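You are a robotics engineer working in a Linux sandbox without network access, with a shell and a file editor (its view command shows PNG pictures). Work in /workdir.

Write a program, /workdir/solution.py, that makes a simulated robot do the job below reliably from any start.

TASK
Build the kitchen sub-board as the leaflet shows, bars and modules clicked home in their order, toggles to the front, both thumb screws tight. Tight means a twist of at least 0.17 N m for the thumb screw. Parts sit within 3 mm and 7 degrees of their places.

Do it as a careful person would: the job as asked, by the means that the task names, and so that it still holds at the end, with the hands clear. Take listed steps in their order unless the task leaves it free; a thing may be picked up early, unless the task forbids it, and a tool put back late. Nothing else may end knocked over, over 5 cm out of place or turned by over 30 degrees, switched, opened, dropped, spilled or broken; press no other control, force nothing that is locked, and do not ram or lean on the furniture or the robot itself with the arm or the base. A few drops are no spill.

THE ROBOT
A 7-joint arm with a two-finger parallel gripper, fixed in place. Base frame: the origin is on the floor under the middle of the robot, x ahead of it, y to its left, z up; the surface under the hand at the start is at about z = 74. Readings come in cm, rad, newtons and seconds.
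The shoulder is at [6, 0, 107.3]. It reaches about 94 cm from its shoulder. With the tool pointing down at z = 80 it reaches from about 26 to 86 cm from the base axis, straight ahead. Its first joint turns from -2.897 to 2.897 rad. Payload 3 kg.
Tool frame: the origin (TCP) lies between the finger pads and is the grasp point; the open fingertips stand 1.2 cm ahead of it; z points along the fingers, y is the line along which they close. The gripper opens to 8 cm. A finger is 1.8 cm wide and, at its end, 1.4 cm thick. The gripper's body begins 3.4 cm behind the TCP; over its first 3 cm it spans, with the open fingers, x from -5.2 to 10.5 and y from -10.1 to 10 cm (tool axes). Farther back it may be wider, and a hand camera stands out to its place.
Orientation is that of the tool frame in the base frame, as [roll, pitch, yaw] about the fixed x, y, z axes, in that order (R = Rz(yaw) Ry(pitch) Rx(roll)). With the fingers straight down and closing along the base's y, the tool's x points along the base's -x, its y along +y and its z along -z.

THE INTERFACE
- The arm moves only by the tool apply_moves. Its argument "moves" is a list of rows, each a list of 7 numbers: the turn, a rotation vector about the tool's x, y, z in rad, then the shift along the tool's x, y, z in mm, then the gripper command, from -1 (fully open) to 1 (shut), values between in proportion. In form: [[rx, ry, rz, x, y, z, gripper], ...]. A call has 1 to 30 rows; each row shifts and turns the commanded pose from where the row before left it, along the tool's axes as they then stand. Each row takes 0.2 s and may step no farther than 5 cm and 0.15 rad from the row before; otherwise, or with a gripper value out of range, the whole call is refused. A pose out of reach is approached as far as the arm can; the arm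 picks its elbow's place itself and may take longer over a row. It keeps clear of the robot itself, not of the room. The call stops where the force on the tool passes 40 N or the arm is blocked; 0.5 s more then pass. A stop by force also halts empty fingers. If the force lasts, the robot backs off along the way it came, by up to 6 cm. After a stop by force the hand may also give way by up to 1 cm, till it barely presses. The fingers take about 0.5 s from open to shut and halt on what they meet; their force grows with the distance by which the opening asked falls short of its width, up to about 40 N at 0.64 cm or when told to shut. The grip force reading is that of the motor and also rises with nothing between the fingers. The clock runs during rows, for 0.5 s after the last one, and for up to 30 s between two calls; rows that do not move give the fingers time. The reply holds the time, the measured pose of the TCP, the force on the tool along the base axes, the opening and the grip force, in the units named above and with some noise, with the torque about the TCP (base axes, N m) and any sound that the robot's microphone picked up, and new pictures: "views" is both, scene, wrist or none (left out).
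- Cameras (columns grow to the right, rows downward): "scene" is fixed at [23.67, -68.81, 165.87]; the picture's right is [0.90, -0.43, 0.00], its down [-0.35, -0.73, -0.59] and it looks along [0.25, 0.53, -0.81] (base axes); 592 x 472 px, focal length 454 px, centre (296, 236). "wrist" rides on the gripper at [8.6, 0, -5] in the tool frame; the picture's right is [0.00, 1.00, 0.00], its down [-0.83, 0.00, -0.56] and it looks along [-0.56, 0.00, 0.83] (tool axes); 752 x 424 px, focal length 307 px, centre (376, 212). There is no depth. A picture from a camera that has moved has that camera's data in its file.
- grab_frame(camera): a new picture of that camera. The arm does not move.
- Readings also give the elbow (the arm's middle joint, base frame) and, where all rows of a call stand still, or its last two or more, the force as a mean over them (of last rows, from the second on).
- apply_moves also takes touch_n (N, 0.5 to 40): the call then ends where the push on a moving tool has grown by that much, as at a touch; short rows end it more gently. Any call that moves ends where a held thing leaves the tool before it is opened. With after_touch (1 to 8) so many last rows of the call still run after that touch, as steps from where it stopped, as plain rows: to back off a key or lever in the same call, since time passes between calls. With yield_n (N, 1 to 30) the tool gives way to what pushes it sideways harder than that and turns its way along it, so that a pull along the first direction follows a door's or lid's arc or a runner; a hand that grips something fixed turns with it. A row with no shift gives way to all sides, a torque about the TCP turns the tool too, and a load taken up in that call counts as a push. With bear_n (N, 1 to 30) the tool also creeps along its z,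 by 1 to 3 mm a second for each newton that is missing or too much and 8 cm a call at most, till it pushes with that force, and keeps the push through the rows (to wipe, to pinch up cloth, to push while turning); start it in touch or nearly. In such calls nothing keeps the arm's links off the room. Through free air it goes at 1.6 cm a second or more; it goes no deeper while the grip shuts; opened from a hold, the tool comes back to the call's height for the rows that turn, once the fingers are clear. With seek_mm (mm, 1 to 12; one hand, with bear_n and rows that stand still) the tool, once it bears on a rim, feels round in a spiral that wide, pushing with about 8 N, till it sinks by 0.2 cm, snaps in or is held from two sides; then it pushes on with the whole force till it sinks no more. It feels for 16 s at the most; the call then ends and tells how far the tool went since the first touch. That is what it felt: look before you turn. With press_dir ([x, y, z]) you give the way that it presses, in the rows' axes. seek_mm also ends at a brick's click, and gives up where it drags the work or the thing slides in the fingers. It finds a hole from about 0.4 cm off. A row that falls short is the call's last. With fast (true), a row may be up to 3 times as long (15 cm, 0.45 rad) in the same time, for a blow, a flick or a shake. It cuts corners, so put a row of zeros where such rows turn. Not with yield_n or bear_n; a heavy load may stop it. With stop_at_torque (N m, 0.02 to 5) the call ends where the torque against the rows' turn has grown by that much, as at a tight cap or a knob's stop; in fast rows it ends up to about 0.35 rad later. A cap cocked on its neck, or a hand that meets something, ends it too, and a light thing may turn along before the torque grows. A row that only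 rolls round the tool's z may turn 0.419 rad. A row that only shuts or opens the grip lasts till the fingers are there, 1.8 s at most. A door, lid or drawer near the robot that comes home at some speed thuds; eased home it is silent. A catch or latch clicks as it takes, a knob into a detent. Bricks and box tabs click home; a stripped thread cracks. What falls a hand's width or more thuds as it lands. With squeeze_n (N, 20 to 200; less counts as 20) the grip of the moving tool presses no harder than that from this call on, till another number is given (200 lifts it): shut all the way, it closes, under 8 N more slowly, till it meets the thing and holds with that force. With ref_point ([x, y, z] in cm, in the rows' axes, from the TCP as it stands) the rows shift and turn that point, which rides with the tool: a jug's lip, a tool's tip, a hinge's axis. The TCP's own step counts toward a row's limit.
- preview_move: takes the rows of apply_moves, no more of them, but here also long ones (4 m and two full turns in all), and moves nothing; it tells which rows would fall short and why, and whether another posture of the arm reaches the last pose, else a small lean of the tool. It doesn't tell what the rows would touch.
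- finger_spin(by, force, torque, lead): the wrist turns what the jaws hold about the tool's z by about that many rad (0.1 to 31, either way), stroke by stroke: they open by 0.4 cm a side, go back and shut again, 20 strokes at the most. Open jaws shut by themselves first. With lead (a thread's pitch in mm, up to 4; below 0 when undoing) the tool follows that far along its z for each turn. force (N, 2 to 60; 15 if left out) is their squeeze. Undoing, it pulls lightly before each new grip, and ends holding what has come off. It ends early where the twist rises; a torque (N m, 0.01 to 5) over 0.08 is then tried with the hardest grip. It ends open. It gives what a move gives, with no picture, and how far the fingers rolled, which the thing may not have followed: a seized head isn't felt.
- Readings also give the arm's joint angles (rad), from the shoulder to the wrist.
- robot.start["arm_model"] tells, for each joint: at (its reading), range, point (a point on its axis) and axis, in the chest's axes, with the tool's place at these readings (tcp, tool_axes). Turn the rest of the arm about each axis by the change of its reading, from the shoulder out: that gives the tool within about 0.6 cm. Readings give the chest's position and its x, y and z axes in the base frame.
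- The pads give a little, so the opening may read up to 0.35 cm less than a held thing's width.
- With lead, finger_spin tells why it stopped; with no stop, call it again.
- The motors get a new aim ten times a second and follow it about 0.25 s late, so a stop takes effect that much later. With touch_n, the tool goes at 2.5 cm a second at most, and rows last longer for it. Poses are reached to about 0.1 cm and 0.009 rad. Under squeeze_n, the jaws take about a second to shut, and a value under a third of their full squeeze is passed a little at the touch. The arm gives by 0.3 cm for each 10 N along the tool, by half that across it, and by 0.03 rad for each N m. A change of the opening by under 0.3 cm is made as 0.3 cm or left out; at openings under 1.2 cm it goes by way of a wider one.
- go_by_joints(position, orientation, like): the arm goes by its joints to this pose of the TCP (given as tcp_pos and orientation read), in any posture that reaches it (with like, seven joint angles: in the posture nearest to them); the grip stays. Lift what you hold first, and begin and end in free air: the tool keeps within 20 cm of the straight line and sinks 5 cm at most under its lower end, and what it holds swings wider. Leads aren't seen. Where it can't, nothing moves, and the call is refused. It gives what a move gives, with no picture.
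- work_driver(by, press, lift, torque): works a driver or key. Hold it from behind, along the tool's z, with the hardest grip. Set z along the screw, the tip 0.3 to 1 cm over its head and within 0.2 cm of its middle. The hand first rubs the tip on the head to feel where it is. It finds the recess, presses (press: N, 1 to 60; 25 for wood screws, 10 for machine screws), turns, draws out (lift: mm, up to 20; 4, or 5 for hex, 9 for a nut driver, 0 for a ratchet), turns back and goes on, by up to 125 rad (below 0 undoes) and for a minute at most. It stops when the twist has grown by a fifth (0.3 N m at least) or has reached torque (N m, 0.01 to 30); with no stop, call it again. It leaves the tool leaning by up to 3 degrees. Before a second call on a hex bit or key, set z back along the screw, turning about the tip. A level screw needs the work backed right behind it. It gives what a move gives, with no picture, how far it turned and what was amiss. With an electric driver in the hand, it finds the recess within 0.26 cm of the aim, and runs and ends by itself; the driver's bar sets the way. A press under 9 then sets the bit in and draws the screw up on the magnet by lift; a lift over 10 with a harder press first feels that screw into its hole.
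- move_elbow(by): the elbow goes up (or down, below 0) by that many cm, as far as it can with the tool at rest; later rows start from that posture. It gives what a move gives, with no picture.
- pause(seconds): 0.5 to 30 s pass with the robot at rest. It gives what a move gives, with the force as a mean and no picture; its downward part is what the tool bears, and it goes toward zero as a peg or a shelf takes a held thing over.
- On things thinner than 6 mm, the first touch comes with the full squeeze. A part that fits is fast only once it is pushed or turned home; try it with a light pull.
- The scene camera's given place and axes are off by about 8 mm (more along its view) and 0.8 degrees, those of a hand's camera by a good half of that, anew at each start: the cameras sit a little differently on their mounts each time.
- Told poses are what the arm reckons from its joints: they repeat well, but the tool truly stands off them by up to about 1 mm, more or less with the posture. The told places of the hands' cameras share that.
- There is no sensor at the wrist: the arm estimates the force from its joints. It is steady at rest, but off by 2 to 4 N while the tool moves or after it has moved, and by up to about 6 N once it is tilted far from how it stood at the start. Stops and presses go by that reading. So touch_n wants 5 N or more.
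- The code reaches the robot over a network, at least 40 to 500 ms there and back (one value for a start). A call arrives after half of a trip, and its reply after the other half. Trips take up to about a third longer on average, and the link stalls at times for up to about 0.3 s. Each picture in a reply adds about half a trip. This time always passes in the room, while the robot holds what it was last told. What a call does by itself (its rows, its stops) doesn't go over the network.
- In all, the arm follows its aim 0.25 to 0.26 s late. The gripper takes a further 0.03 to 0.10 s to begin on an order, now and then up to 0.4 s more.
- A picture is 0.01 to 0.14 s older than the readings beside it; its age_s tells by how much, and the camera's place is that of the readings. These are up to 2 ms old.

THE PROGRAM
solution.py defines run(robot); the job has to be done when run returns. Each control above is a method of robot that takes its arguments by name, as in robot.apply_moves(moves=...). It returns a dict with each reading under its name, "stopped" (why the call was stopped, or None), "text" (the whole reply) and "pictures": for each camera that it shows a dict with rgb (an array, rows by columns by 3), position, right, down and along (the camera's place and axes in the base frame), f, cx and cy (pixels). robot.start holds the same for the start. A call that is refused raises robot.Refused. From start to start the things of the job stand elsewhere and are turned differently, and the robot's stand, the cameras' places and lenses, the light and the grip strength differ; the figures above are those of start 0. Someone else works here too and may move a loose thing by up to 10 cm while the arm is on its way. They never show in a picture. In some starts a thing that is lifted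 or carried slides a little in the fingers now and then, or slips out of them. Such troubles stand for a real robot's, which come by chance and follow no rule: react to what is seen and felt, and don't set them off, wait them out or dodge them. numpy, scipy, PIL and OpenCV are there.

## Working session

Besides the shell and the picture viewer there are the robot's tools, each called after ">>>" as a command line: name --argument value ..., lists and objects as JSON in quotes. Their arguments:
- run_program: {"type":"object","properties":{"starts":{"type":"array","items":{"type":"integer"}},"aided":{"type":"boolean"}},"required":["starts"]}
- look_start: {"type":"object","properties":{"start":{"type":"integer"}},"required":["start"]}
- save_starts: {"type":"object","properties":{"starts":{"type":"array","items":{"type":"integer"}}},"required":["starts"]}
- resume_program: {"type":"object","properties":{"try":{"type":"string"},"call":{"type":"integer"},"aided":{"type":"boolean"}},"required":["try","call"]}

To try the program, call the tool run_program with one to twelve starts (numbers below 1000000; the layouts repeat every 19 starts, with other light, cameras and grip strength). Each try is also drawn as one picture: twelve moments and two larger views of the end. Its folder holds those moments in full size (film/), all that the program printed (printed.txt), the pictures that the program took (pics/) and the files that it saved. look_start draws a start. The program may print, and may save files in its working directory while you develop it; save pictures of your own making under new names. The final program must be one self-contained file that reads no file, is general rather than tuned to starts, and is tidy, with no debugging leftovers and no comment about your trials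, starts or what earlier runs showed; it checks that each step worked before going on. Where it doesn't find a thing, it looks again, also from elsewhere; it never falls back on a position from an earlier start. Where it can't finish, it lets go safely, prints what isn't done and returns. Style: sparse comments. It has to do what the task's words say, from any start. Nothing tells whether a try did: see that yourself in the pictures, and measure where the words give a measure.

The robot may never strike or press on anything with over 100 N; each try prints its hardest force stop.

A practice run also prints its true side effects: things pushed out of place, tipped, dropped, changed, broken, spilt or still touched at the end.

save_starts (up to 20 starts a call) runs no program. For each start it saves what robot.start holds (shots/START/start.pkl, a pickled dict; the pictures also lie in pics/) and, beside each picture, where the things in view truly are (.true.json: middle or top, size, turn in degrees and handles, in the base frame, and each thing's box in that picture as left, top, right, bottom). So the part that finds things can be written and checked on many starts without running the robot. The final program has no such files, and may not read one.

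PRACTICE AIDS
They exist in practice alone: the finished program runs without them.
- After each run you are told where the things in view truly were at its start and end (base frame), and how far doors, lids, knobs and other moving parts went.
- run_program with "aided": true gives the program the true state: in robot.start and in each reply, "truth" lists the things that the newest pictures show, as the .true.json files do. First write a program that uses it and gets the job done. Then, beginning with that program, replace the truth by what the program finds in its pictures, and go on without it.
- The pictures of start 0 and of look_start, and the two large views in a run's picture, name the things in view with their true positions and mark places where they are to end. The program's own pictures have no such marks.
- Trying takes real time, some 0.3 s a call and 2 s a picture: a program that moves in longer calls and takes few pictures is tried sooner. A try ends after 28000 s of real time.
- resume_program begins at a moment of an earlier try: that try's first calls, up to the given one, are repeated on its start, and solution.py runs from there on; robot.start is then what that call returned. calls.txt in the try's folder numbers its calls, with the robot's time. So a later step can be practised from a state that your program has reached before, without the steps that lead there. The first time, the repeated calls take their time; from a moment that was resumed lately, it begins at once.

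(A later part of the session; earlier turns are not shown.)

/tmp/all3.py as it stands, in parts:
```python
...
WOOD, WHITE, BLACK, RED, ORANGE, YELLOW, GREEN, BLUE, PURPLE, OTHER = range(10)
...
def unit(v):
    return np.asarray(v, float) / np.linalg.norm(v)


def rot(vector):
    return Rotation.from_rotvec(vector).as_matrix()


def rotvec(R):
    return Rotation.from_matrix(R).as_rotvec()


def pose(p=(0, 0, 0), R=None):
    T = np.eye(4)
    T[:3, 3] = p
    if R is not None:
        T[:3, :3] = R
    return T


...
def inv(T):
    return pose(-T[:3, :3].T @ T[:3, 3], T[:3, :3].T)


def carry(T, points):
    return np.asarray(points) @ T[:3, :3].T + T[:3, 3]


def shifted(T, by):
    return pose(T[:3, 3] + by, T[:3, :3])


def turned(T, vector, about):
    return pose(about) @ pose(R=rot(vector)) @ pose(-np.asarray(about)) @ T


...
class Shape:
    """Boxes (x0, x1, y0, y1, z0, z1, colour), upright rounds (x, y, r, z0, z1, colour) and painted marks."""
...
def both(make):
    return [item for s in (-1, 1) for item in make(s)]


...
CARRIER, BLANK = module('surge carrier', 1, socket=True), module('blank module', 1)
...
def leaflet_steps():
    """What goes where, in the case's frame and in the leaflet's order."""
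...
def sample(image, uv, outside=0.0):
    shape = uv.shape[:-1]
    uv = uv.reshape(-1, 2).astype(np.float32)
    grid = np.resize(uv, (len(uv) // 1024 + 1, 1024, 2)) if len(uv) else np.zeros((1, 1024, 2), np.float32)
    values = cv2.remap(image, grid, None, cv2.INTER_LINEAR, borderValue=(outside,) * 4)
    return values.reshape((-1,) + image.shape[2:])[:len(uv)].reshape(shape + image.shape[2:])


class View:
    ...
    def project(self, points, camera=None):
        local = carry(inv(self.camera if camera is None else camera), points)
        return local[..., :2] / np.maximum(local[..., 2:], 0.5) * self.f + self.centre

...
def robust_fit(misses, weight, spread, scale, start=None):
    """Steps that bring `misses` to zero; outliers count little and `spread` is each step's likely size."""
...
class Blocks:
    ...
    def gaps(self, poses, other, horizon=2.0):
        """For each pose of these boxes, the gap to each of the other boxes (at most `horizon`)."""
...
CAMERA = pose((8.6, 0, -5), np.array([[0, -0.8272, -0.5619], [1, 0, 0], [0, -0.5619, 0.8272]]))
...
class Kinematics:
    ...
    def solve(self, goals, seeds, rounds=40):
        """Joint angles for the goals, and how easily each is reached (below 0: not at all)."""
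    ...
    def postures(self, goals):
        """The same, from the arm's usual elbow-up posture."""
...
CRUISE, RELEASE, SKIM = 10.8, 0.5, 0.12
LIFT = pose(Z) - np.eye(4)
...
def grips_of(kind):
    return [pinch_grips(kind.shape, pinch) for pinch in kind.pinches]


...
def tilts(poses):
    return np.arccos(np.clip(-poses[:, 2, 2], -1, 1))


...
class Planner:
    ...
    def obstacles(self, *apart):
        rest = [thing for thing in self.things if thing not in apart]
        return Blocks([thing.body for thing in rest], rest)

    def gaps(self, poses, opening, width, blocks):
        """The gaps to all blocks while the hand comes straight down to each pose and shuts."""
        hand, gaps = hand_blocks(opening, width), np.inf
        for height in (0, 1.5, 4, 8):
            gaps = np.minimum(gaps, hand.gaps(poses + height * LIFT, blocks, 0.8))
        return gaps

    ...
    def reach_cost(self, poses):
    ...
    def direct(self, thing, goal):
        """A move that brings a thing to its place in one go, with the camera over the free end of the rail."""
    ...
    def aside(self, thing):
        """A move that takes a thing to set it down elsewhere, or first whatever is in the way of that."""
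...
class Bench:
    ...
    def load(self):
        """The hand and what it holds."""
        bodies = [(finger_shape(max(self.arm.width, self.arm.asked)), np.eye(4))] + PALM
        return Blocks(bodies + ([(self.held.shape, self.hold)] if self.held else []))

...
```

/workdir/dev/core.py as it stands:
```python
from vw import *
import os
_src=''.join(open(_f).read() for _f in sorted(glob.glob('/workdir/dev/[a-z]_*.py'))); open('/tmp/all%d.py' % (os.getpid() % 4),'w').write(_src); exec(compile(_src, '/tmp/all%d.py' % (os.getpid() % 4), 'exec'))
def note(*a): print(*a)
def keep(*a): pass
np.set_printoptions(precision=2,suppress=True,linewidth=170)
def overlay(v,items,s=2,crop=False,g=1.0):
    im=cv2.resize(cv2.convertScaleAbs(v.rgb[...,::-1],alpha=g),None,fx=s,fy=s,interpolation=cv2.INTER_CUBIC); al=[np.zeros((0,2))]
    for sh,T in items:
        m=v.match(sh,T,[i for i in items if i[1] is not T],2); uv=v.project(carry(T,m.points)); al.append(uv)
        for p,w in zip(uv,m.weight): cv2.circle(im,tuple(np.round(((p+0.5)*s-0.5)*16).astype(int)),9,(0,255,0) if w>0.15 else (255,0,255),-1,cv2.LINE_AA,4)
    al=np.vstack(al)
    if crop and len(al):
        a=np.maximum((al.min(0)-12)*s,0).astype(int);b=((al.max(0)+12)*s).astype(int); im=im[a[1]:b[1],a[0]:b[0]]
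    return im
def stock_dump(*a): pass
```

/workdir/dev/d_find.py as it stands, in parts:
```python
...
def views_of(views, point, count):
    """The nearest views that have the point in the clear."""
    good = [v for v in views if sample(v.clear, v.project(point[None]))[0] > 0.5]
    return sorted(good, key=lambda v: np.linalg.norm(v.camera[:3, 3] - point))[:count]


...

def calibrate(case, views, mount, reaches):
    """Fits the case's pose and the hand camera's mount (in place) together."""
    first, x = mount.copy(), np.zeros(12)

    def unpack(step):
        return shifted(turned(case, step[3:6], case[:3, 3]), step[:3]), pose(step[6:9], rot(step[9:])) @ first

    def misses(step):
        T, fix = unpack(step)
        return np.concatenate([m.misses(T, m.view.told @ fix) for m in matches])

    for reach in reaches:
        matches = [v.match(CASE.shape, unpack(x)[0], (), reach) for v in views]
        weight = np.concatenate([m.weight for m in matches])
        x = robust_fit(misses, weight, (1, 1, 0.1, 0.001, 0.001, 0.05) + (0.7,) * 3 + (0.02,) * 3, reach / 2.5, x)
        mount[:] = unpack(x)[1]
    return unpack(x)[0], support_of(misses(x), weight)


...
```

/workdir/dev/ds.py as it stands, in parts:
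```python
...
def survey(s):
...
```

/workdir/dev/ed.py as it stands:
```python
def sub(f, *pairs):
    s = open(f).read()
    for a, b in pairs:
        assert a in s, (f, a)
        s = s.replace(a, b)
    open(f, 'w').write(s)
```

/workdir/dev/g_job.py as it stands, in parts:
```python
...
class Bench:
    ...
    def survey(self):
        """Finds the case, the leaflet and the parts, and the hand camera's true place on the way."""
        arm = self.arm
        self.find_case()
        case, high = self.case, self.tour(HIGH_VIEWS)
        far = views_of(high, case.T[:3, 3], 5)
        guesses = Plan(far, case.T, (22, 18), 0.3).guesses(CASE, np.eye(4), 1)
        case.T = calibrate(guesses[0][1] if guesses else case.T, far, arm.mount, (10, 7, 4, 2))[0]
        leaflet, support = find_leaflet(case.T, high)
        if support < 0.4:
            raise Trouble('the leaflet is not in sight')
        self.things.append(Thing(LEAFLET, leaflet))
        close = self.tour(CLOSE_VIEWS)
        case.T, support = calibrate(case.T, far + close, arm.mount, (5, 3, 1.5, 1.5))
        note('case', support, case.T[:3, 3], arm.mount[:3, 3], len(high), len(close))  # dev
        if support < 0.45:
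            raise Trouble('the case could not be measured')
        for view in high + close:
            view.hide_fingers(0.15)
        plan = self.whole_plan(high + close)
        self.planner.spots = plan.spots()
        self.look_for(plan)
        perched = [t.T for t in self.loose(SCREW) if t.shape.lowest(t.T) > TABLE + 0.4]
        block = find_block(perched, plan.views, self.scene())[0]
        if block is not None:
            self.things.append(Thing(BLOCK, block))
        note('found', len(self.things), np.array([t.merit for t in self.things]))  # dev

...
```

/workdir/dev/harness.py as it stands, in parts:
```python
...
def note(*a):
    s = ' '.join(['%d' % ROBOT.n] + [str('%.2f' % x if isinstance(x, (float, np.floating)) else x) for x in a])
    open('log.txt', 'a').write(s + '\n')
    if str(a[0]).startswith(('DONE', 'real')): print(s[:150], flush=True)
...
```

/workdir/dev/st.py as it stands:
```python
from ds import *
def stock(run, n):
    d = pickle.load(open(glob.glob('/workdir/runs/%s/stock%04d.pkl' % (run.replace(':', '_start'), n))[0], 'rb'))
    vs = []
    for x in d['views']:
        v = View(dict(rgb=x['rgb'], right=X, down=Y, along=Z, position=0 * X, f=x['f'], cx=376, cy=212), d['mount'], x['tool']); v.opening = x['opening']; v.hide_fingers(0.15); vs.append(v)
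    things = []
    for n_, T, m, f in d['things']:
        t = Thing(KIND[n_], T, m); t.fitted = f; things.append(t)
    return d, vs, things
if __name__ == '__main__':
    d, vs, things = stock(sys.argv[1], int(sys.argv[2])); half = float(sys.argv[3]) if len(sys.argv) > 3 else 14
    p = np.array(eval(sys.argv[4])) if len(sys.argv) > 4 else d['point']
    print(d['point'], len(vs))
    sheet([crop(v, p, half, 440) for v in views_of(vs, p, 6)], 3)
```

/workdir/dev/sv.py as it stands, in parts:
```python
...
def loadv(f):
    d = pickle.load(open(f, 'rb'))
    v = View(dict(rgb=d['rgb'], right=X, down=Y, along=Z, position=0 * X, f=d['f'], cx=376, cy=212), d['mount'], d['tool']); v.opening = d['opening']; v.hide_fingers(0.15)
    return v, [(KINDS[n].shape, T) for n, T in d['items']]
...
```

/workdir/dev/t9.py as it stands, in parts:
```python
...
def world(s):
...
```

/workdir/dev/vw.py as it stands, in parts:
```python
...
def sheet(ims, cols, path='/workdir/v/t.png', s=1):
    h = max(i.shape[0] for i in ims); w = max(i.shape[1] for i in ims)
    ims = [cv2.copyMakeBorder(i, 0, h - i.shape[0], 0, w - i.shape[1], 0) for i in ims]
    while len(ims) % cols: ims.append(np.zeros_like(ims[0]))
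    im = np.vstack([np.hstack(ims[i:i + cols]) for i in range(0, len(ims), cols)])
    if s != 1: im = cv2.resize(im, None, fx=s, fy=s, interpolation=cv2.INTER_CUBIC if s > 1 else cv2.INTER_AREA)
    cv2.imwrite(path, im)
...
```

View /workdir/v/t.png

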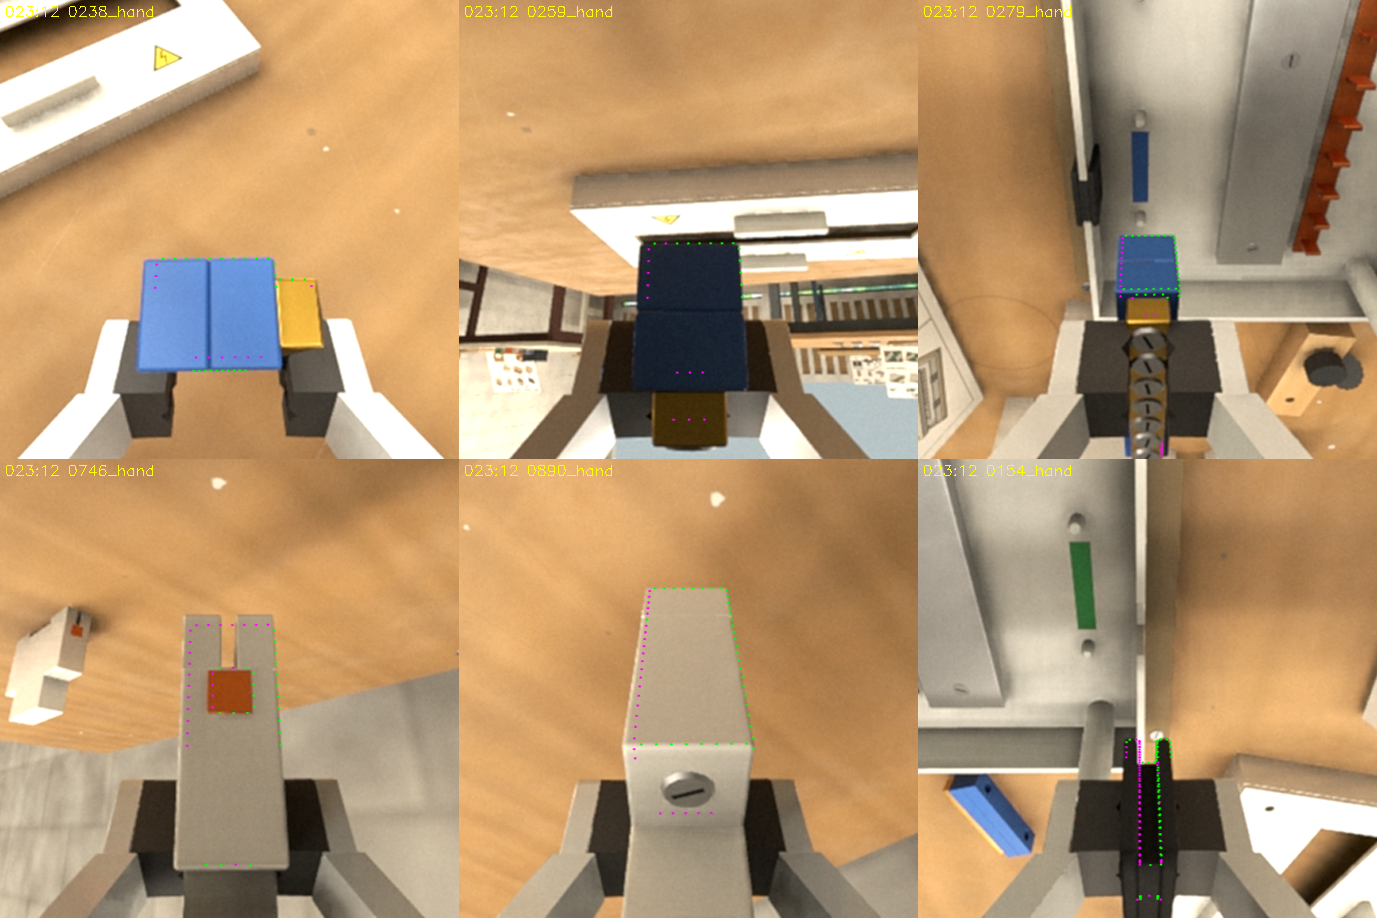

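```bash
cd /workdir/dev; export OMP_NUM_THREADS=1 OPENBLAS_NUM_THREADS=1; cat > f1.py <<'E'
from ds import *
PAD = Shape(both(lambda s: [(-0.9, 0.9, 4 * s, 5.0 * s, -0.75, 1.2, BLACK)]))
ims = []
for s in (0, 12):
    d = survey(s)
    for k in (0, 3):
        v = d['views'][k]; v.clear = v.whole; print(v.opening)
        im = overlay(v, [(PAD, v.tool)] if k else [], 5, g=1.4); u = v.project(carry(v.tool, [(0, 4.6, 0)]))[0]
        ims.append(im[int(u[1] - 45) * 5:int(u[1] + 50) * 5, int(u[0] - 50) * 5:int(u[0] + 70) * 5])
sheet(ims, 2)
E
python f1.py; cat t2.py | head -30
```

```text
8.0
8.0
8.0
8.0
from ds import *
import time
def calibrate(T, views, mount, reaches, extra=False):
    first, x = mount.copy(), np.zeros(12)
    def unpack(step):
        return shifted(turned(T, step[3:6], T[:3, 3]), step[:3]), pose(step[6:9], rot(step[9:12])) @ first
    def misses(step):
        case, fix = unpack(step)
        return np.concatenate([m.misses(case, m.view.told @ fix) for m in matches])
    for reach in reaches:
        case, mount[:] = unpack(x)
        matches = [v.match(CASE.shape, case, (), reach) for v in views]
        w = np.concatenate([m.weight for m in matches])
        x = robust_fit(misses, w, (1, 1, 0.1, 0.002, 0.002, 0.05) + (0.7,) * 3 + (0.02,) * 3, reach / 2.5, x)
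    case, mount[:] = unpack(x)
    r = misses(x)
    return case, (np.minimum(w / 0.25, 1) * np.exp(-(r / 0.9) ** 2)).mean(), [round(float(np.median(np.abs(m.misses(case)[m.weight > 0.2]))), 2) for m in matches]
for s in map(int, sys.argv[1:]):
    if os.path.exists('cal/%d.pkl' % s): os.remove('cal/%d.pkl' % s)
    d = survey(s); vs = d['views']; t = time.time()
    far = views_of(vs[:-5], d['case'][:3, 3], 5)
    pl = Plan(far, d['case'], (22, 18), 0.3)
    sc, T = pl.guesses(CASE, np.eye(4), 1)[0]
    T, a, _ = calibrate(T, far, d['mount'], (10, 7, 4, 2))
    m1 = d['mount'].copy()
    T, b, med = calibrate(T, far + vs[-5:], d['mount'], (5, 3, 1.5, 1.5))
    print(s, '%.2f %.2f %.2f' % (sc, a, b), m1[:3, 3], d['mount'][:3, 3], 100 * rotvec(d['mount'][:3, :3]), 'z %.2f' % T[2, 3], 100 * T[:2, 2], 'yaw %.2f' % np.degrees(heading(T[:, 0])), med, vs[0].f, '%.1fs' % (time.time() - t))
    pickle.dump((d['mount'], T), open('cal/%d.pkl' % s, 'wb'))
```

View /workdir/v/t.png

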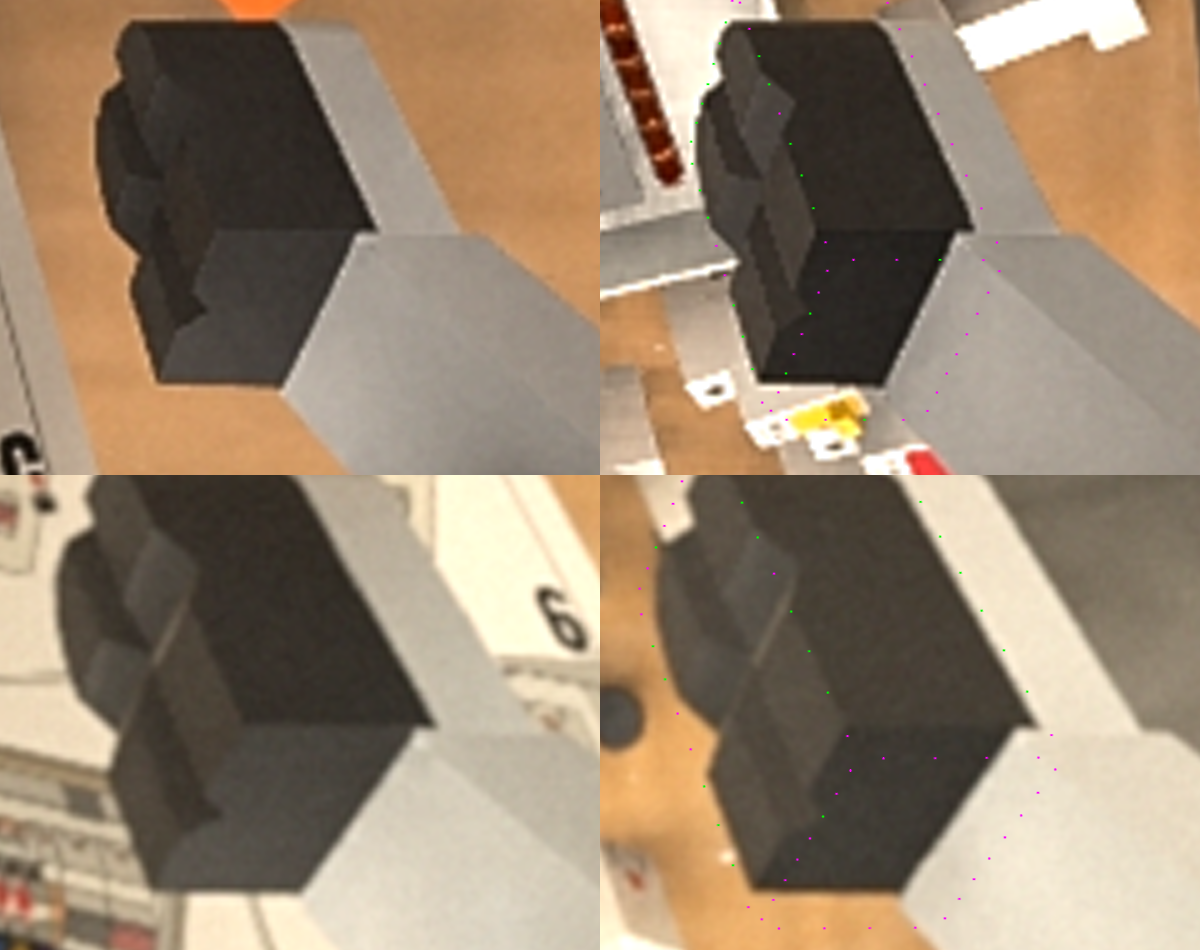

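```bash
cd /workdir/dev; export OMP_NUM_THREADS=1 OPENBLAS_NUM_THREADS=1; cat > f2.py <<'E'
from ds import *
from scipy.optimize import least_squares
data = []
for s in range(19):
    d = survey(s); vs = d['views']
    img = np.median([v.image.mean(2) for v in vs], axis=0).astype(np.float32); data.append((img, d['mount'], vs[0]))
    del vs[1:]
pickle.dump([(i, m, v.f, v.centre) for i, m, v in data], open('cal/pads.pkl', 'wb'))
E
python f2.py; cat > f3.py <<'E'
from core import *
from scipy.optimize import least_squares
data = pickle.load(open('cal/pads.pkl', 'rb'))
def segs(p):
    a, b, c, d = p
    return [((0.875, 4.25, a), (0.875, 4.7, a)), ((0.875, b, -0.4), (0.875, b, 0.9)), ((-0.7, c, -0.6), (0.7, c, -0.6)), ((d, 4.1, -0.6), (d, 4.7, -0.6))]
def proj(P, m, f, c):
    l = carry(inv(CAMERA @ m), P); return l[:, :2] / l[:, 2:] * f + c
p = np.array([1.12, 4.95, 4.85, -0.8])
for it in range(2):
  rows = []
  for img, m, f, c in data:
    row = []
    for s in (1, -1):
        for k, (A, B) in enumerate(segs(p)):
            P = np.linspace(A, B, 12) * (1, s, 1); uv = proj(P, m, f, c); t = unit(uv[-1] - uv[0]); n = t[::-1] * (1, -1)
            q = p.copy(); q[k] += 0.01 * (1 if k < 3 else -1); dn = ((proj(np.linspace(*segs(q)[k], 12) * (1, s, 1), m, f, c) - uv) @ n).mean() / 0.01
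            n = n * np.sign(dn); st = np.arange(-9, 9.1, 0.25)
            prof = sample(img, uv[:, None] + st[:, None] * n).mean(0); g = prof[4:] - prof[:-4]; j = g.argmax(); w = np.maximum(g - 0.5 * g[j], 0) * (np.abs(np.arange(len(g)) - j) < 8)
            row.append((w @ st[2:-2]) / w.sum() / abs(dn))
    rows.append(row)
  rows = np.array(rows); mean = np.median((rows[:, :4] + rows[:, 4:]) / 2, axis=0); p += mean * (1, 1, 1, -1); print(p.round(3).tolist())
print(10 * rows); print(10 * rows.std(0)); print(np.array([10 * m[:3, 3] for _, m, _, _ in data]).mean(0), np.array([10 * m[:3, 3] for _, m, _, _ in data]).std(0))
E
python f3.py
```

```text
[0.93, 4.94, 4.803, -0.801]
[0.935, 4.94, 4.803, -0.801]
[[ 0.34 -0.11 -0.26 -0.39  0.17 -0.07 -0.2  -0.24]
 [-0.31 -0.03  0.6   1.15 -0.39 -0.04  0.58  1.26]
 [ 0.36  0.15  0.03 -0.27  0.24 -0.03 -0.15 -0.29]
 [ 0.41 -0.2  -0.39 -0.39  0.1   0.18  0.04 -0.29]
 [ 0.42 -0.23 -0.21  0.02  0.33  0.38  0.36 -0.19]
 [ 0.09 -0.33 -0.35 -0.1  -0.    0.19  0.16 -0.17]
 [ 0.78  0.1  -0.51 -1.32  0.65 -0.16 -0.61 -1.22]
 [-0.03  0.05  0.39  0.74 -0.26 -0.1   0.37  0.86]
 [ 0.04  0.13  0.34  0.46  0.03 -0.18  0.04  0.29]
 [-0.19 -0.09  0.19  0.42 -0.38 -0.62 -0.19  0.6 ]
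 [-0.05  0.01  0.04 -0.04 -0.19 -0.28 -0.22  0.22]
 [ 0.6  -0.   -0.45 -0.58  0.47  0.22 -0.17 -0.64]
 [ 0.13  0.24  0.59  0.45 -0.09 -0.01  0.38  0.53]
 [ 0.43  0.17  0.04  0.01  0.27  0.55  0.49 -0.  ]
 [-0.22  0.12  0.38  0.69 -0.22  0.2   0.41  0.61]
 [ 1.24  0.24 -0.72 -1.8   1.08  0.29 -0.56 -1.68]
 [-0.01 -0.11  0.27  0.81 -0.1   0.26  0.5   0.44]
 [ 0.6   0.02 -0.36 -0.73  0.49  0.1  -0.27 -0.75]
 [-0.28 -0.22  0.39  0.95 -0.34  0.22  0.77  0.87]]
[0.39 0.16 0.39 0.75 0.38 0.26 0.38 0.73]
[-1.13  0.21 -3.19] [2.43 2.9  5.11]
```

```bash
cd /workdir/dev; export OMP_NUM_THREADS=1 OPENBLAS_NUM_THREADS=1; cat > f4.py <<'E'
from st import *
def segs(p):
    a, b, c, d = p
    return [((0.875, 4.25, a), (0.875, 4.7, a)), ((0.875, b, -0.4), (0.875, b, 0.9)), ((-0.7, c, -0.6), (0.7, c, -0.6)), ((d, 4.1, -0.6), (d, 4.7, -0.6))]
def proj(P, m, f, c):
    l = carry(inv(CAMERA @ m), P); return l[:, :2] / l[:, 2:] * f + c
p = np.array([0.935, 4.94, 4.803, -0.801])
def meas(img, m, f, c):
    row = []
    for s in (1, -1):
        for k, (A, B) in enumerate(segs(p)):
            P = np.linspace(A, B, 12) * (1, s, 1); uv = proj(P, m, f, c); t = unit(uv[-1] - uv[0]); n = t[::-1] * (1, -1)
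            q = p.copy(); q[k] += 0.01 * (1 if k < 3 else -1); dn = ((proj(np.linspace(*segs(q)[k], 12) * (1, s, 1), m, f, c) - uv) @ n).mean() / 0.01
            n = n * np.sign(dn); st = np.arange(-9, 9.1, 0.25)
            prof = sample(img, uv[:, None] + st[:, None] * n).mean(0); g = prof[4:] - prof[:-4]; j = g.argmax(); w = np.maximum(g - 0.5 * g[j], 0) * (np.abs(np.arange(len(g)) - j) < 8)
            row.append((w @ st[2:-2]) / w.sum() / abs(dn))
    return 10 * np.array(row)
for run, n in (('023:12', 64), ('023:12', 768), ('023:1', 281), ('023:3', 169), ('023:15', 121)):
    d, vs, _ = stock(run, n); print(run, meas(np.median([v.image.mean(2) for v in vs], axis=0).astype(np.float32), d['mount'], vs[0].f, vs[0].centre), 10 * d['mount'][:3, 3], 1000 * rotvec(d['mount'][:3, :3]))
for s in (12, 1, 3, 15):
    m = pickle.load(open('cal/%d.pkl' % s, 'rb'))[0]; print(s, 10 * m[:3, 3], 1000 * rotvec(m[:3, :3]))
E
python f4.py; grep -h "^[0-9]* case" ../runs/023_*/printed.txt
```

```text
023:12 [ 0.02 -0.7  -0.43  0.39  0.22  0.78  0.81 -0.41] [-1.93 -1.03  4.85] [-2.19  7.11  4.76]
023:12 [ 0.11 -0.72 -0.43  0.28  0.29  0.85  0.82 -0.42] [-1.93 -1.03  4.85] [-2.19  7.11  4.76]
023:1 [ 0.45  0.27  0.05 -0.35  0.44 -0.23 -0.39 -0.16] [-3.07 -0.45 -1.64] [-8.17 -6.82  2.51]
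023:3 [ 0.12 -0.1  -0.36 -0.48  0.03 -0.19 -0.33 -0.35] [ -1.52  -0.31 -11.26] [1.62 4.79 0.39]
023:15 [ 0.78  0.54  0.06 -1.05  0.49 -0.22 -0.56 -0.61] [-1.75  0.06  1.03] [-8.22  0.66  6.74]
12 [-0.88 -0.89  4.57] [-1.57  4.24  2.71]
1 [-3.31  0.22 -2.01] [-7.19 -7.06  2.51]
3 [ -1.79  -0.49 -11.5 ] [0.85 5.15 0.4 ]
15 [-2.2  -0.36  1.32] [-9.5   1.95  7.68]
50 case 0.83 [41.39 41.39 74.02] [-0.31 -0.05 -0.16] 14 5
43 case 0.72 [48.55 48.41 74.1 ] [-0.19 -0.1   0.48] 14 5
50 case 0.81 [51.99 37.83 74.02] [-0.17  0.01  0.1 ] 14 5
47 case 0.70 [41.25 34.23 73.93] [-0.15 -0.03 -1.13] 14 5
```

```bash
cd /workdir/dev; export OMP_NUM_THREADS=1 OPENBLAS_NUM_THREADS=1; python - <<'E'
from ed import sub
sub('d_find.py', ('''def calibrate(case, views, mount, reaches):
    """Fits the case's pose and the hand camera's mount (in place) together."""
    first, x = mount.copy(), np.zeros(12)

    def unpack(step):
        return shifted(turned(case, step[3:6], case[:3, 3]), step[:3]), pose(step[6:9], rot(step[9:])) @ first
''', '''PAD_EDGES = [((0.875, 4.25, 0.935), (0.875, 4.7, 0.935)), ((0.875, 4.94, -0.4), (0.875, 4.94, 0.9)),
             ((-0.7, 4.803, -0.6), (0.7, 4.803, -0.6)), ((-0.801, 4.1, -0.6), (-0.801, 4.7, -0.6))]


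def align_pads(views, mount):
    """Shifts the hand camera's mount (in place) until the dark pads of the open fingers show where they should."""
    view, grey = views[0], np.median([v.image.mean(2) for v in views], axis=0)
    steps, lines = np.arange(-9, 9.1, 0.25), []
    for ends, side in itertools.product(PAD_EDGES, (-1, 1)):
        points = np.vstack([np.linspace(*ends, 12), (0.5, 4.5, -0.2)]) * (1, side, 1)
        uv = view.project(points, CAMERA @ mount)
        normal = unit(uv[-2] - uv[0])[::-1] * (1, -1)
        normal *= np.sign(normal @ (uv[0] - uv[-1]))
        profile = sample(grey, uv[:-1, None] + steps[:, None] * normal).mean(0)
        rise = profile[4:] - profile[:-4]
        peak = np.maximum(rise - rise.max() / 2, 0) * (np.abs(np.arange(len(rise)) - rise.argmax()) < 8)
        lines.append((points[5], uv[5] + normal * (peak @ steps[2:-2]) / (peak.sum() + 1e-9), normal))
    points, found, normals = map(np.array, zip(*lines))

    def misses(step):
        return ((view.project(points, CAMERA @ shifted(mount, step)) - found) * normals).sum(1)

    step = None
    for scale in (4, 1):
        step = robust_fit(misses, np.full(len(points), 20), (0.1,) * 3, scale, step)
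    note('pads', 10 * step, misses(step))  # dev
    mount[:] = shifted(mount, step)


def calibrate(case, views, mount, reaches, play=0.7):
    """Fits the case's pose and the hand camera's mount (in place) together; `play` bounds the shift at the fingers."""
    first, x = mount.copy(), np.zeros(12)

    def unpack(step):
        return (shifted(turned(case, step[3:6], case[:3, 3]), step[:3]),
                inv(CAMERA) @ pose(step[6:9], rot(step[9:])) @ CAMERA @ first)
'''), ("(0.7,) * 3 + (0.02,) * 3", "(play,) * 3 + (0.02,) * 3"))
sub('g_job.py', ('''        case.T, support = calibrate(case.T, far + close, arm.mount, (5, 3, 1.5, 1.5))
''', '''        case.T = calibrate(case.T, far + close, arm.mount, (5, 3, 1.5))[0]
        align_pads(high, arm.mount)
        case.T, support = calibrate(case.T, far + close, arm.mount, (3, 1.5), 1e-4)
'''))
E
cat > t2.py <<'E'
from ds import *
for s in map(int, sys.argv[1:]):
    old = pickle.load(open('cal/%d.pkl' % s, 'rb')); d = survey(s); vs = d['views']; m = d['mount']; m[:] = np.eye(4)
    far = views_of(vs[:-5], d['case'][:3, 3], 5)
    T = calibrate(shifted(d['case'], (0.3, 0.3, 0)), far, m, (10, 7, 4, 2))[0]
    T, a = calibrate(T, far + vs[-5:], m, (5, 3, 1.5))
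    align_pads(vs[:-5], m)
    T, b = calibrate(T, far + vs[-5:], m, (3, 1.5), 1e-4)
    print(s, '%.2f %.2f' % (a, b), 10 * (m - old[0])[:3, 3], 1000 * rotvec(m[:3, :3] @ old[0][:3, :3].T), 10 * (T - old[1])[:3, 3], 'z %.2f' % T[2, 3])
E
python t2.py 0 1 6 9 12 15 18; cat > t11.py <<'E'
from st import *
from t9 import world
d, vs, things = stock('023:12', 768)
P, case = world(12); P.things[:] = things; case = things[0].T
steps = leaflet_steps()
for kind, place in steps[:-4]:
    if not any(t.fitted and np.abs(t.T - case @ place).max() < 0.1 for t in things):
        t = next(t for t in things if t.kind is kind and not t.fitted); t.T = case @ place; t.fitted = True
b = next(t for t in things if t.kind is BLANK); goal = case @ steps[-4][1]
print(goal[:3, 3], np.linalg.norm(goal[:2, 3] - P.model.shoulder[:2]), P.model.shoulder)
g = grips_of(BLANK)[0]; poses = goal @ g.poses; poses = poses[tilts(poses) < 0.1]
print(len(poses), P.gaps(poses, g.width + RELEASE, g.width, P.obstacles(b)).min(1).max(), P.reach_cost(poses).min(), P.model.postures(poses)[1].max())
q, e = P.model.postures(poses); print(q[e.argmax()], P.model.solve(poses + CRUISE * LIFT, q, 20)[1].max(), P.model.solve(poses + 8 * LIFT, q, 20)[1].max())
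E
python t11.py
```

```text
pads [ 0.04  0.05 -0.28] [ 0.11 -0.3   0.06  0.02 -0.02  0.02 -0.14  0.04]
0 0.82 0.82 [ 0.05  0.03 -0.28] [-0.17 -0.13 -0.05] [-0.  -0.   0.2] z 73.99
pads [ 0.02 -0.27  0.47] [-0.21 -0.46  0.16  0.1  -0.07 -0.01 -0.34 -0.08]
1 0.82 0.82 [ 0.02 -0.31  0.47] [-0.28 -0.04 -0.04] [-0.03 -0.02 -0.46] z 74.03
pads [-0.11  0.29 -0.36] [-0.06 -0.37  0.24  0.13 -0.16 -0.07 -0.07  0.03]
6 0.78 0.77 [-0.14  0.41 -0.47] [0.67 0.41 0.17] [-0.02  0.05  0.47] z 74.02
pads [-0.22 -0.4  -0.25] [ 0.1  -0.46  0.19 -0.01 -0.11  0.06 -0.23  0.09]
9 0.80 0.79 [-0.27 -0.54 -0.23] [-1.46  0.71  0.4 ] [-0.04 -0.05  0.02] z 74.03
pads [-0.11  0.02  0.44] [ 0.02 -0.57  0.23  0.2  -0.24 -0.22  0.01  0.14]
12 0.74 0.74 [-0.15  0.08  0.4 ] [0.52 0.45 0.13] [ 0.02  0.03 -0.29] z 74.09
pads [ 0.04  0.74 -0.19] [-0.21 -0.69  0.16  0.15 -0.08 -0.06 -0.21 -0.03]
15 0.81 0.80 [ 0.03  0.89 -0.3 ] [ 1.75  0.08 -0.1 ] [0.05 0.13 0.45] z 74.04
pads [ 0.21 -0.2   0.43] [-0.04 -0.24  0.13  0.2  -0.14 -0.19  0.1  -0.03]
18 0.73 0.73 [ 0.26 -0.2   0.44] [-0.12 -0.69 -0.52] [-0.01  0.01 -0.44] z 74.02
[55.52 41.43 75.9 ] 64.56286333887391 [  6.01   0.   107.3 ]
122 0.8 0.0 1.1152750763402752
[ 0.7   0.61  0.    1.84  0.    0.69 -1.66] 1.2193065597129538 1.2063270025813506
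```

```bash
cd /workdir/dev; export OMP_NUM_THREADS=1 OPENBLAS_NUM_THREADS=1; cat >> t11.py <<'E'
for t in things: print(t.kind.name, t.fitted, t.middle, t.T[2, :3]) if not t.fitted else None
from sv import loadv
v, items = loadv(glob.glob('../runs/023_start12/v09[0-9][0-9]_grasp.pkl')[0]); b.T = items[0][1]; print(b.T)
m = P.direct(b, goal); print(m and (m.grip, m.width))
m = P.aside(b); print(m and (m.grip, m.width))
E
python t11.py; grep -n "facing" ../runs/023_start12/printed.txt | cut -c1-140;  grep -v elbow\ \\[ ../runs/023_start12/printed.txt | awk '$1>=768 && $1<=842' | grep "==\|facing\|after" | cut -c1-150
```

```text
[55.52 41.43 75.9 ] 64.56286333887391 [  6.01   0.   107.3 ]
122 0.8 0.0 1.1152750763402752
[ 0.7   0.61  0.    1.84  0.    0.69 -1.66] 1.2193065597129538 1.2063270025813506
leaflet False [62.24 72.58 87.34] [0.   0.87 0.5 ]
cover False [84.63 38.72 76.01] [-0.  0.  1.]
blank module False [25.72 80.8  77.43] [-0.  0.  1.]
thumb screw False [30.   58.38 76.21] [0. 0. 1.]
thumb screw False [25.62 58.85 74.98] [0.84 0.   0.54]
screw block False [28.41 60.65 75.  ] [-0. -0.  1.]
[[-1.   -0.01 -0.   14.7 ]
 [ 0.01 -1.   -0.   69.  ]
 [-0.   -0.    1.   74.08]
 [ 0.    0.    0.    1.  ]]
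(array([[ 1.  , -0.  ,  0.  ,  0.51],
       [-0.  , -1.  ,  0.  ,  0.  ],
       [ 0.  , -0.  , -1.  ,  5.78],
       [ 0.  ,  0.  ,  0.  ,  1.  ]]), 4.48)
(array([[ 0.  ,  1.  ,  0.  ,  0.  ],
       [ 1.  ,  0.  , -0.  ,  0.  ],
       [-0.  ,  0.  , -1.  ,  3.55],
       [ 0.  ,  0.  ,  0.  ,  1.  ]]), 1.74)
170:424   facing -0.00 [-0.4   0.91  0.    0.91  0.4   0.  ]
172:427   facing 0.33 [ 0.41 -0.91 -0.    0.91  0.41  0.  ]
187:471   facing 0.10 [-0.8 -0.6  0.   0.6 -0.8  0. ]
190:475   facing 0.22 [-0.8 -0.6  0.   0.6 -0.8  0. ]
212:519   facing 0.15 [-0.95  0.31  0.   -0.31 -0.95 -0.  ]
215:523   facing 0.49 [-0.95  0.31  0.   -0.31 -0.95 -0.  ]
338:820   facing 0.27 [ 0.72  0.69  0.    0.   -0.    1.  ]
768 == 16 A breaker final [0.51 0.   5.78] 4.48 [0.] [13.06 63.86 77.69] t=1698 q3 0.17 elbow 133
790   after 0.68 [-0.14  0.13  0.48] clicked True
790 == 10 A breaker final [0.51 0.   5.78] 4.48 [0.05] [40.39 66.18 77.8 ] t=1740 q3 -0.13 elbow 129
818   after 0.60 [-1.47 -0.38 -0.69] clicked True
820   facing 0.27 [ 0.72  0.69  0.    0.   -0.    1.  ]
820 == blank module aside [ 0.   -0.45  4.11] 1.74 [15.03] [25.66 80.73 77.43] t=1795 q3 -0.33 elbow 117
841 == blank module aside [0.   0.   3.55] 1.74 [0.] [14.65 69.69 77.3 ] t=1842 q3 -0.16 elbow 118
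```

```bash
cd /workdir/dev; cat [a-z]_*.py > /tmp/now.py; diff <(head -n $(wc -l < /tmp/now.py) ../runs/023_start12/solution.py) /tmp/now.py | head -60 | cut -c1-160 | grep -v "^>" ; grep -v elbow\ \\[ ../runs/023_start12/printed.txt | awk '$1>=818 && $1<=860' | cut -c1-170; tail -5 ../runs/023_start12/printed.txt | cut -c1-200
```

```text
670,671c670,700
< def calibrate(case, views, mount, reaches):
<     """Fits the case's pose and the hand camera's mount (in place) together."""
---
675c704,705
<         return shifted(turned(case, step[3:6], case[:3, 3]), step[:3]), pose(step[6:9], rot(step[9:])) @ first
---
684c714
<         x = robust_fit(misses, weight, (1, 1, 0.1, 0.001, 0.001, 0.05) + (0.7,) * 3 + (0.02,) * 3, reach / 2.5, x)
---
1449c1479,1481
<         case.T, support = calibrate(case.T, far + close, arm.mount, (5, 3, 1.5, 1.5))
---
1827,1858d1858
< 
< 
< import pickle, time, glob, os, sys, traceback
< np.set_printoptions(precision=2, suppress=True, linewidth=200)
< KINDS = {k.name: k for k in LOOSE + [BLOCK, CASE, LEAFLET]}
< class Counter:
<     def __init__(self, robot): self._r, self.n, self.start, self.Refused, self.truth = robot, 0, robot.start, robot.Refused, []
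<     def __getattr__(self, name):
<         f = getattr(self._r, name)
818   after 0.60 [-1.47 -0.38 -0.69] clicked True
820   relook 0.75/0.74 [-0.61 -0.67 -0.  ] 0.00
820   facing 0.27 [ 0.72  0.69  0.    0.   -0.    1.  ]
820 == blank module aside [ 0.   -0.45  4.11] 1.74 [15.03] [25.66 80.73 77.43] t=1795 q3 -0.33 elbow 117
823   relook 0.84/0.74 [-0.09  1.39  0.  ] 0.32
827   relook 0.69/0.74 [-0.19 -0.09 -0.37] 0.57
829   width 1.74 20.90 off [-0.39 -0.2  -0.5 ] [ 0.08 -0.16 -0.46]
833   in hand 0.45 0.45 [ 0.21 -0.05 -0.16] [-0.   -0.03 -0.01]
839   down [-0.02  1.18  1.11] [-0.4 -1.4  0.7] True [14.65 69.69 74.  ]
841 == blank module aside [0.   0.   3.55] 1.74 [0.] [14.65 69.69 77.3 ] t=1842 q3 -0.16 elbow 118
844   relook 0.78/0.74 [0.67 1.2  0.  ] 0.46
848   relook 0.75/0.74 [ 0.05 -0.43  1.05] 0.34
849   width 1.74 24.50 off [-0.35  0.61 -1.2 ] [ 0.09 -0.11  0.  ]
853   in hand 0.29 0.38 [-5.36 -0.02  4.93] [ 0.01  0.01 -0.01]
857   down [ 0.24 -0.28 -3.1 ] [ 0.7  0.2 -1.8] False [14.65 69.69 74.  ]
859 == blank module aside [0.   0.   3.55] 1.74 [0.] [14.65 69.69 77.3 ] t=1874 q3 -0.15 elbow 123
    ~~~~~~~~~~~~^^^^^^^^^^^^^
  File "solution.py", line 1826, in complete
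    raise Trouble('the %s could not be brought upright' % kind.name)
<run_path>.Trouble: the blank module could not be brought upright
1201 real 1119s
```

```bash
cd /workdir/dev; export OMP_NUM_THREADS=1 OPENBLAS_NUM_THREADS=1; python - <<'E'
from st import *
for n in (64, 330, 538, 768):
    d = pickle.load(open('../runs/023_start12/stock%04d.pkl' % n, 'rb')); R = d['things'][0][1][:3, :3]; print(n, '%.1e' % np.abs(R @ R.T - np.eye(3)).max())
E
grep -h "  case\|after" ../runs/022_start0/printed.txt | tail -14 | cut -c1-100
```

```text
64 4.4e-16
330 8.2e-10
538 5.1e-07
768 1.6e-03
547   case 0.71 [-0.4  -0.45  0.05]
556   after 0.58 [0.08 0.3  0.57] clicked True
571   case 0.68 [0.11 0.14 0.05]
581   after 0.58 [0.22 0.19 0.38] clicked True
596   case 0.67 [ 0.08  0.09 -0.22]
603   after 0.56 [-0.12 -0.05  0.26] clicked True
636   case 0.60 [-0.12  0.04 -0.08]
645   after 0.52 [-0.06 -0.27  0.53] clicked True
658   case 0.00 [0. 0. 0.]
663   after 0.52 [ 0.02 -0.05  0.38] clicked False
678   case 0.80 [1.   0.27 0.2 ]
692   after 0.68 [-0.1  -0.22 -0.12] clicked False
726   case 0.83 [-0.11 -1.   -0.08]
739   after 0.70 [-0.12  0.47 -0.3 ] clicked False
```

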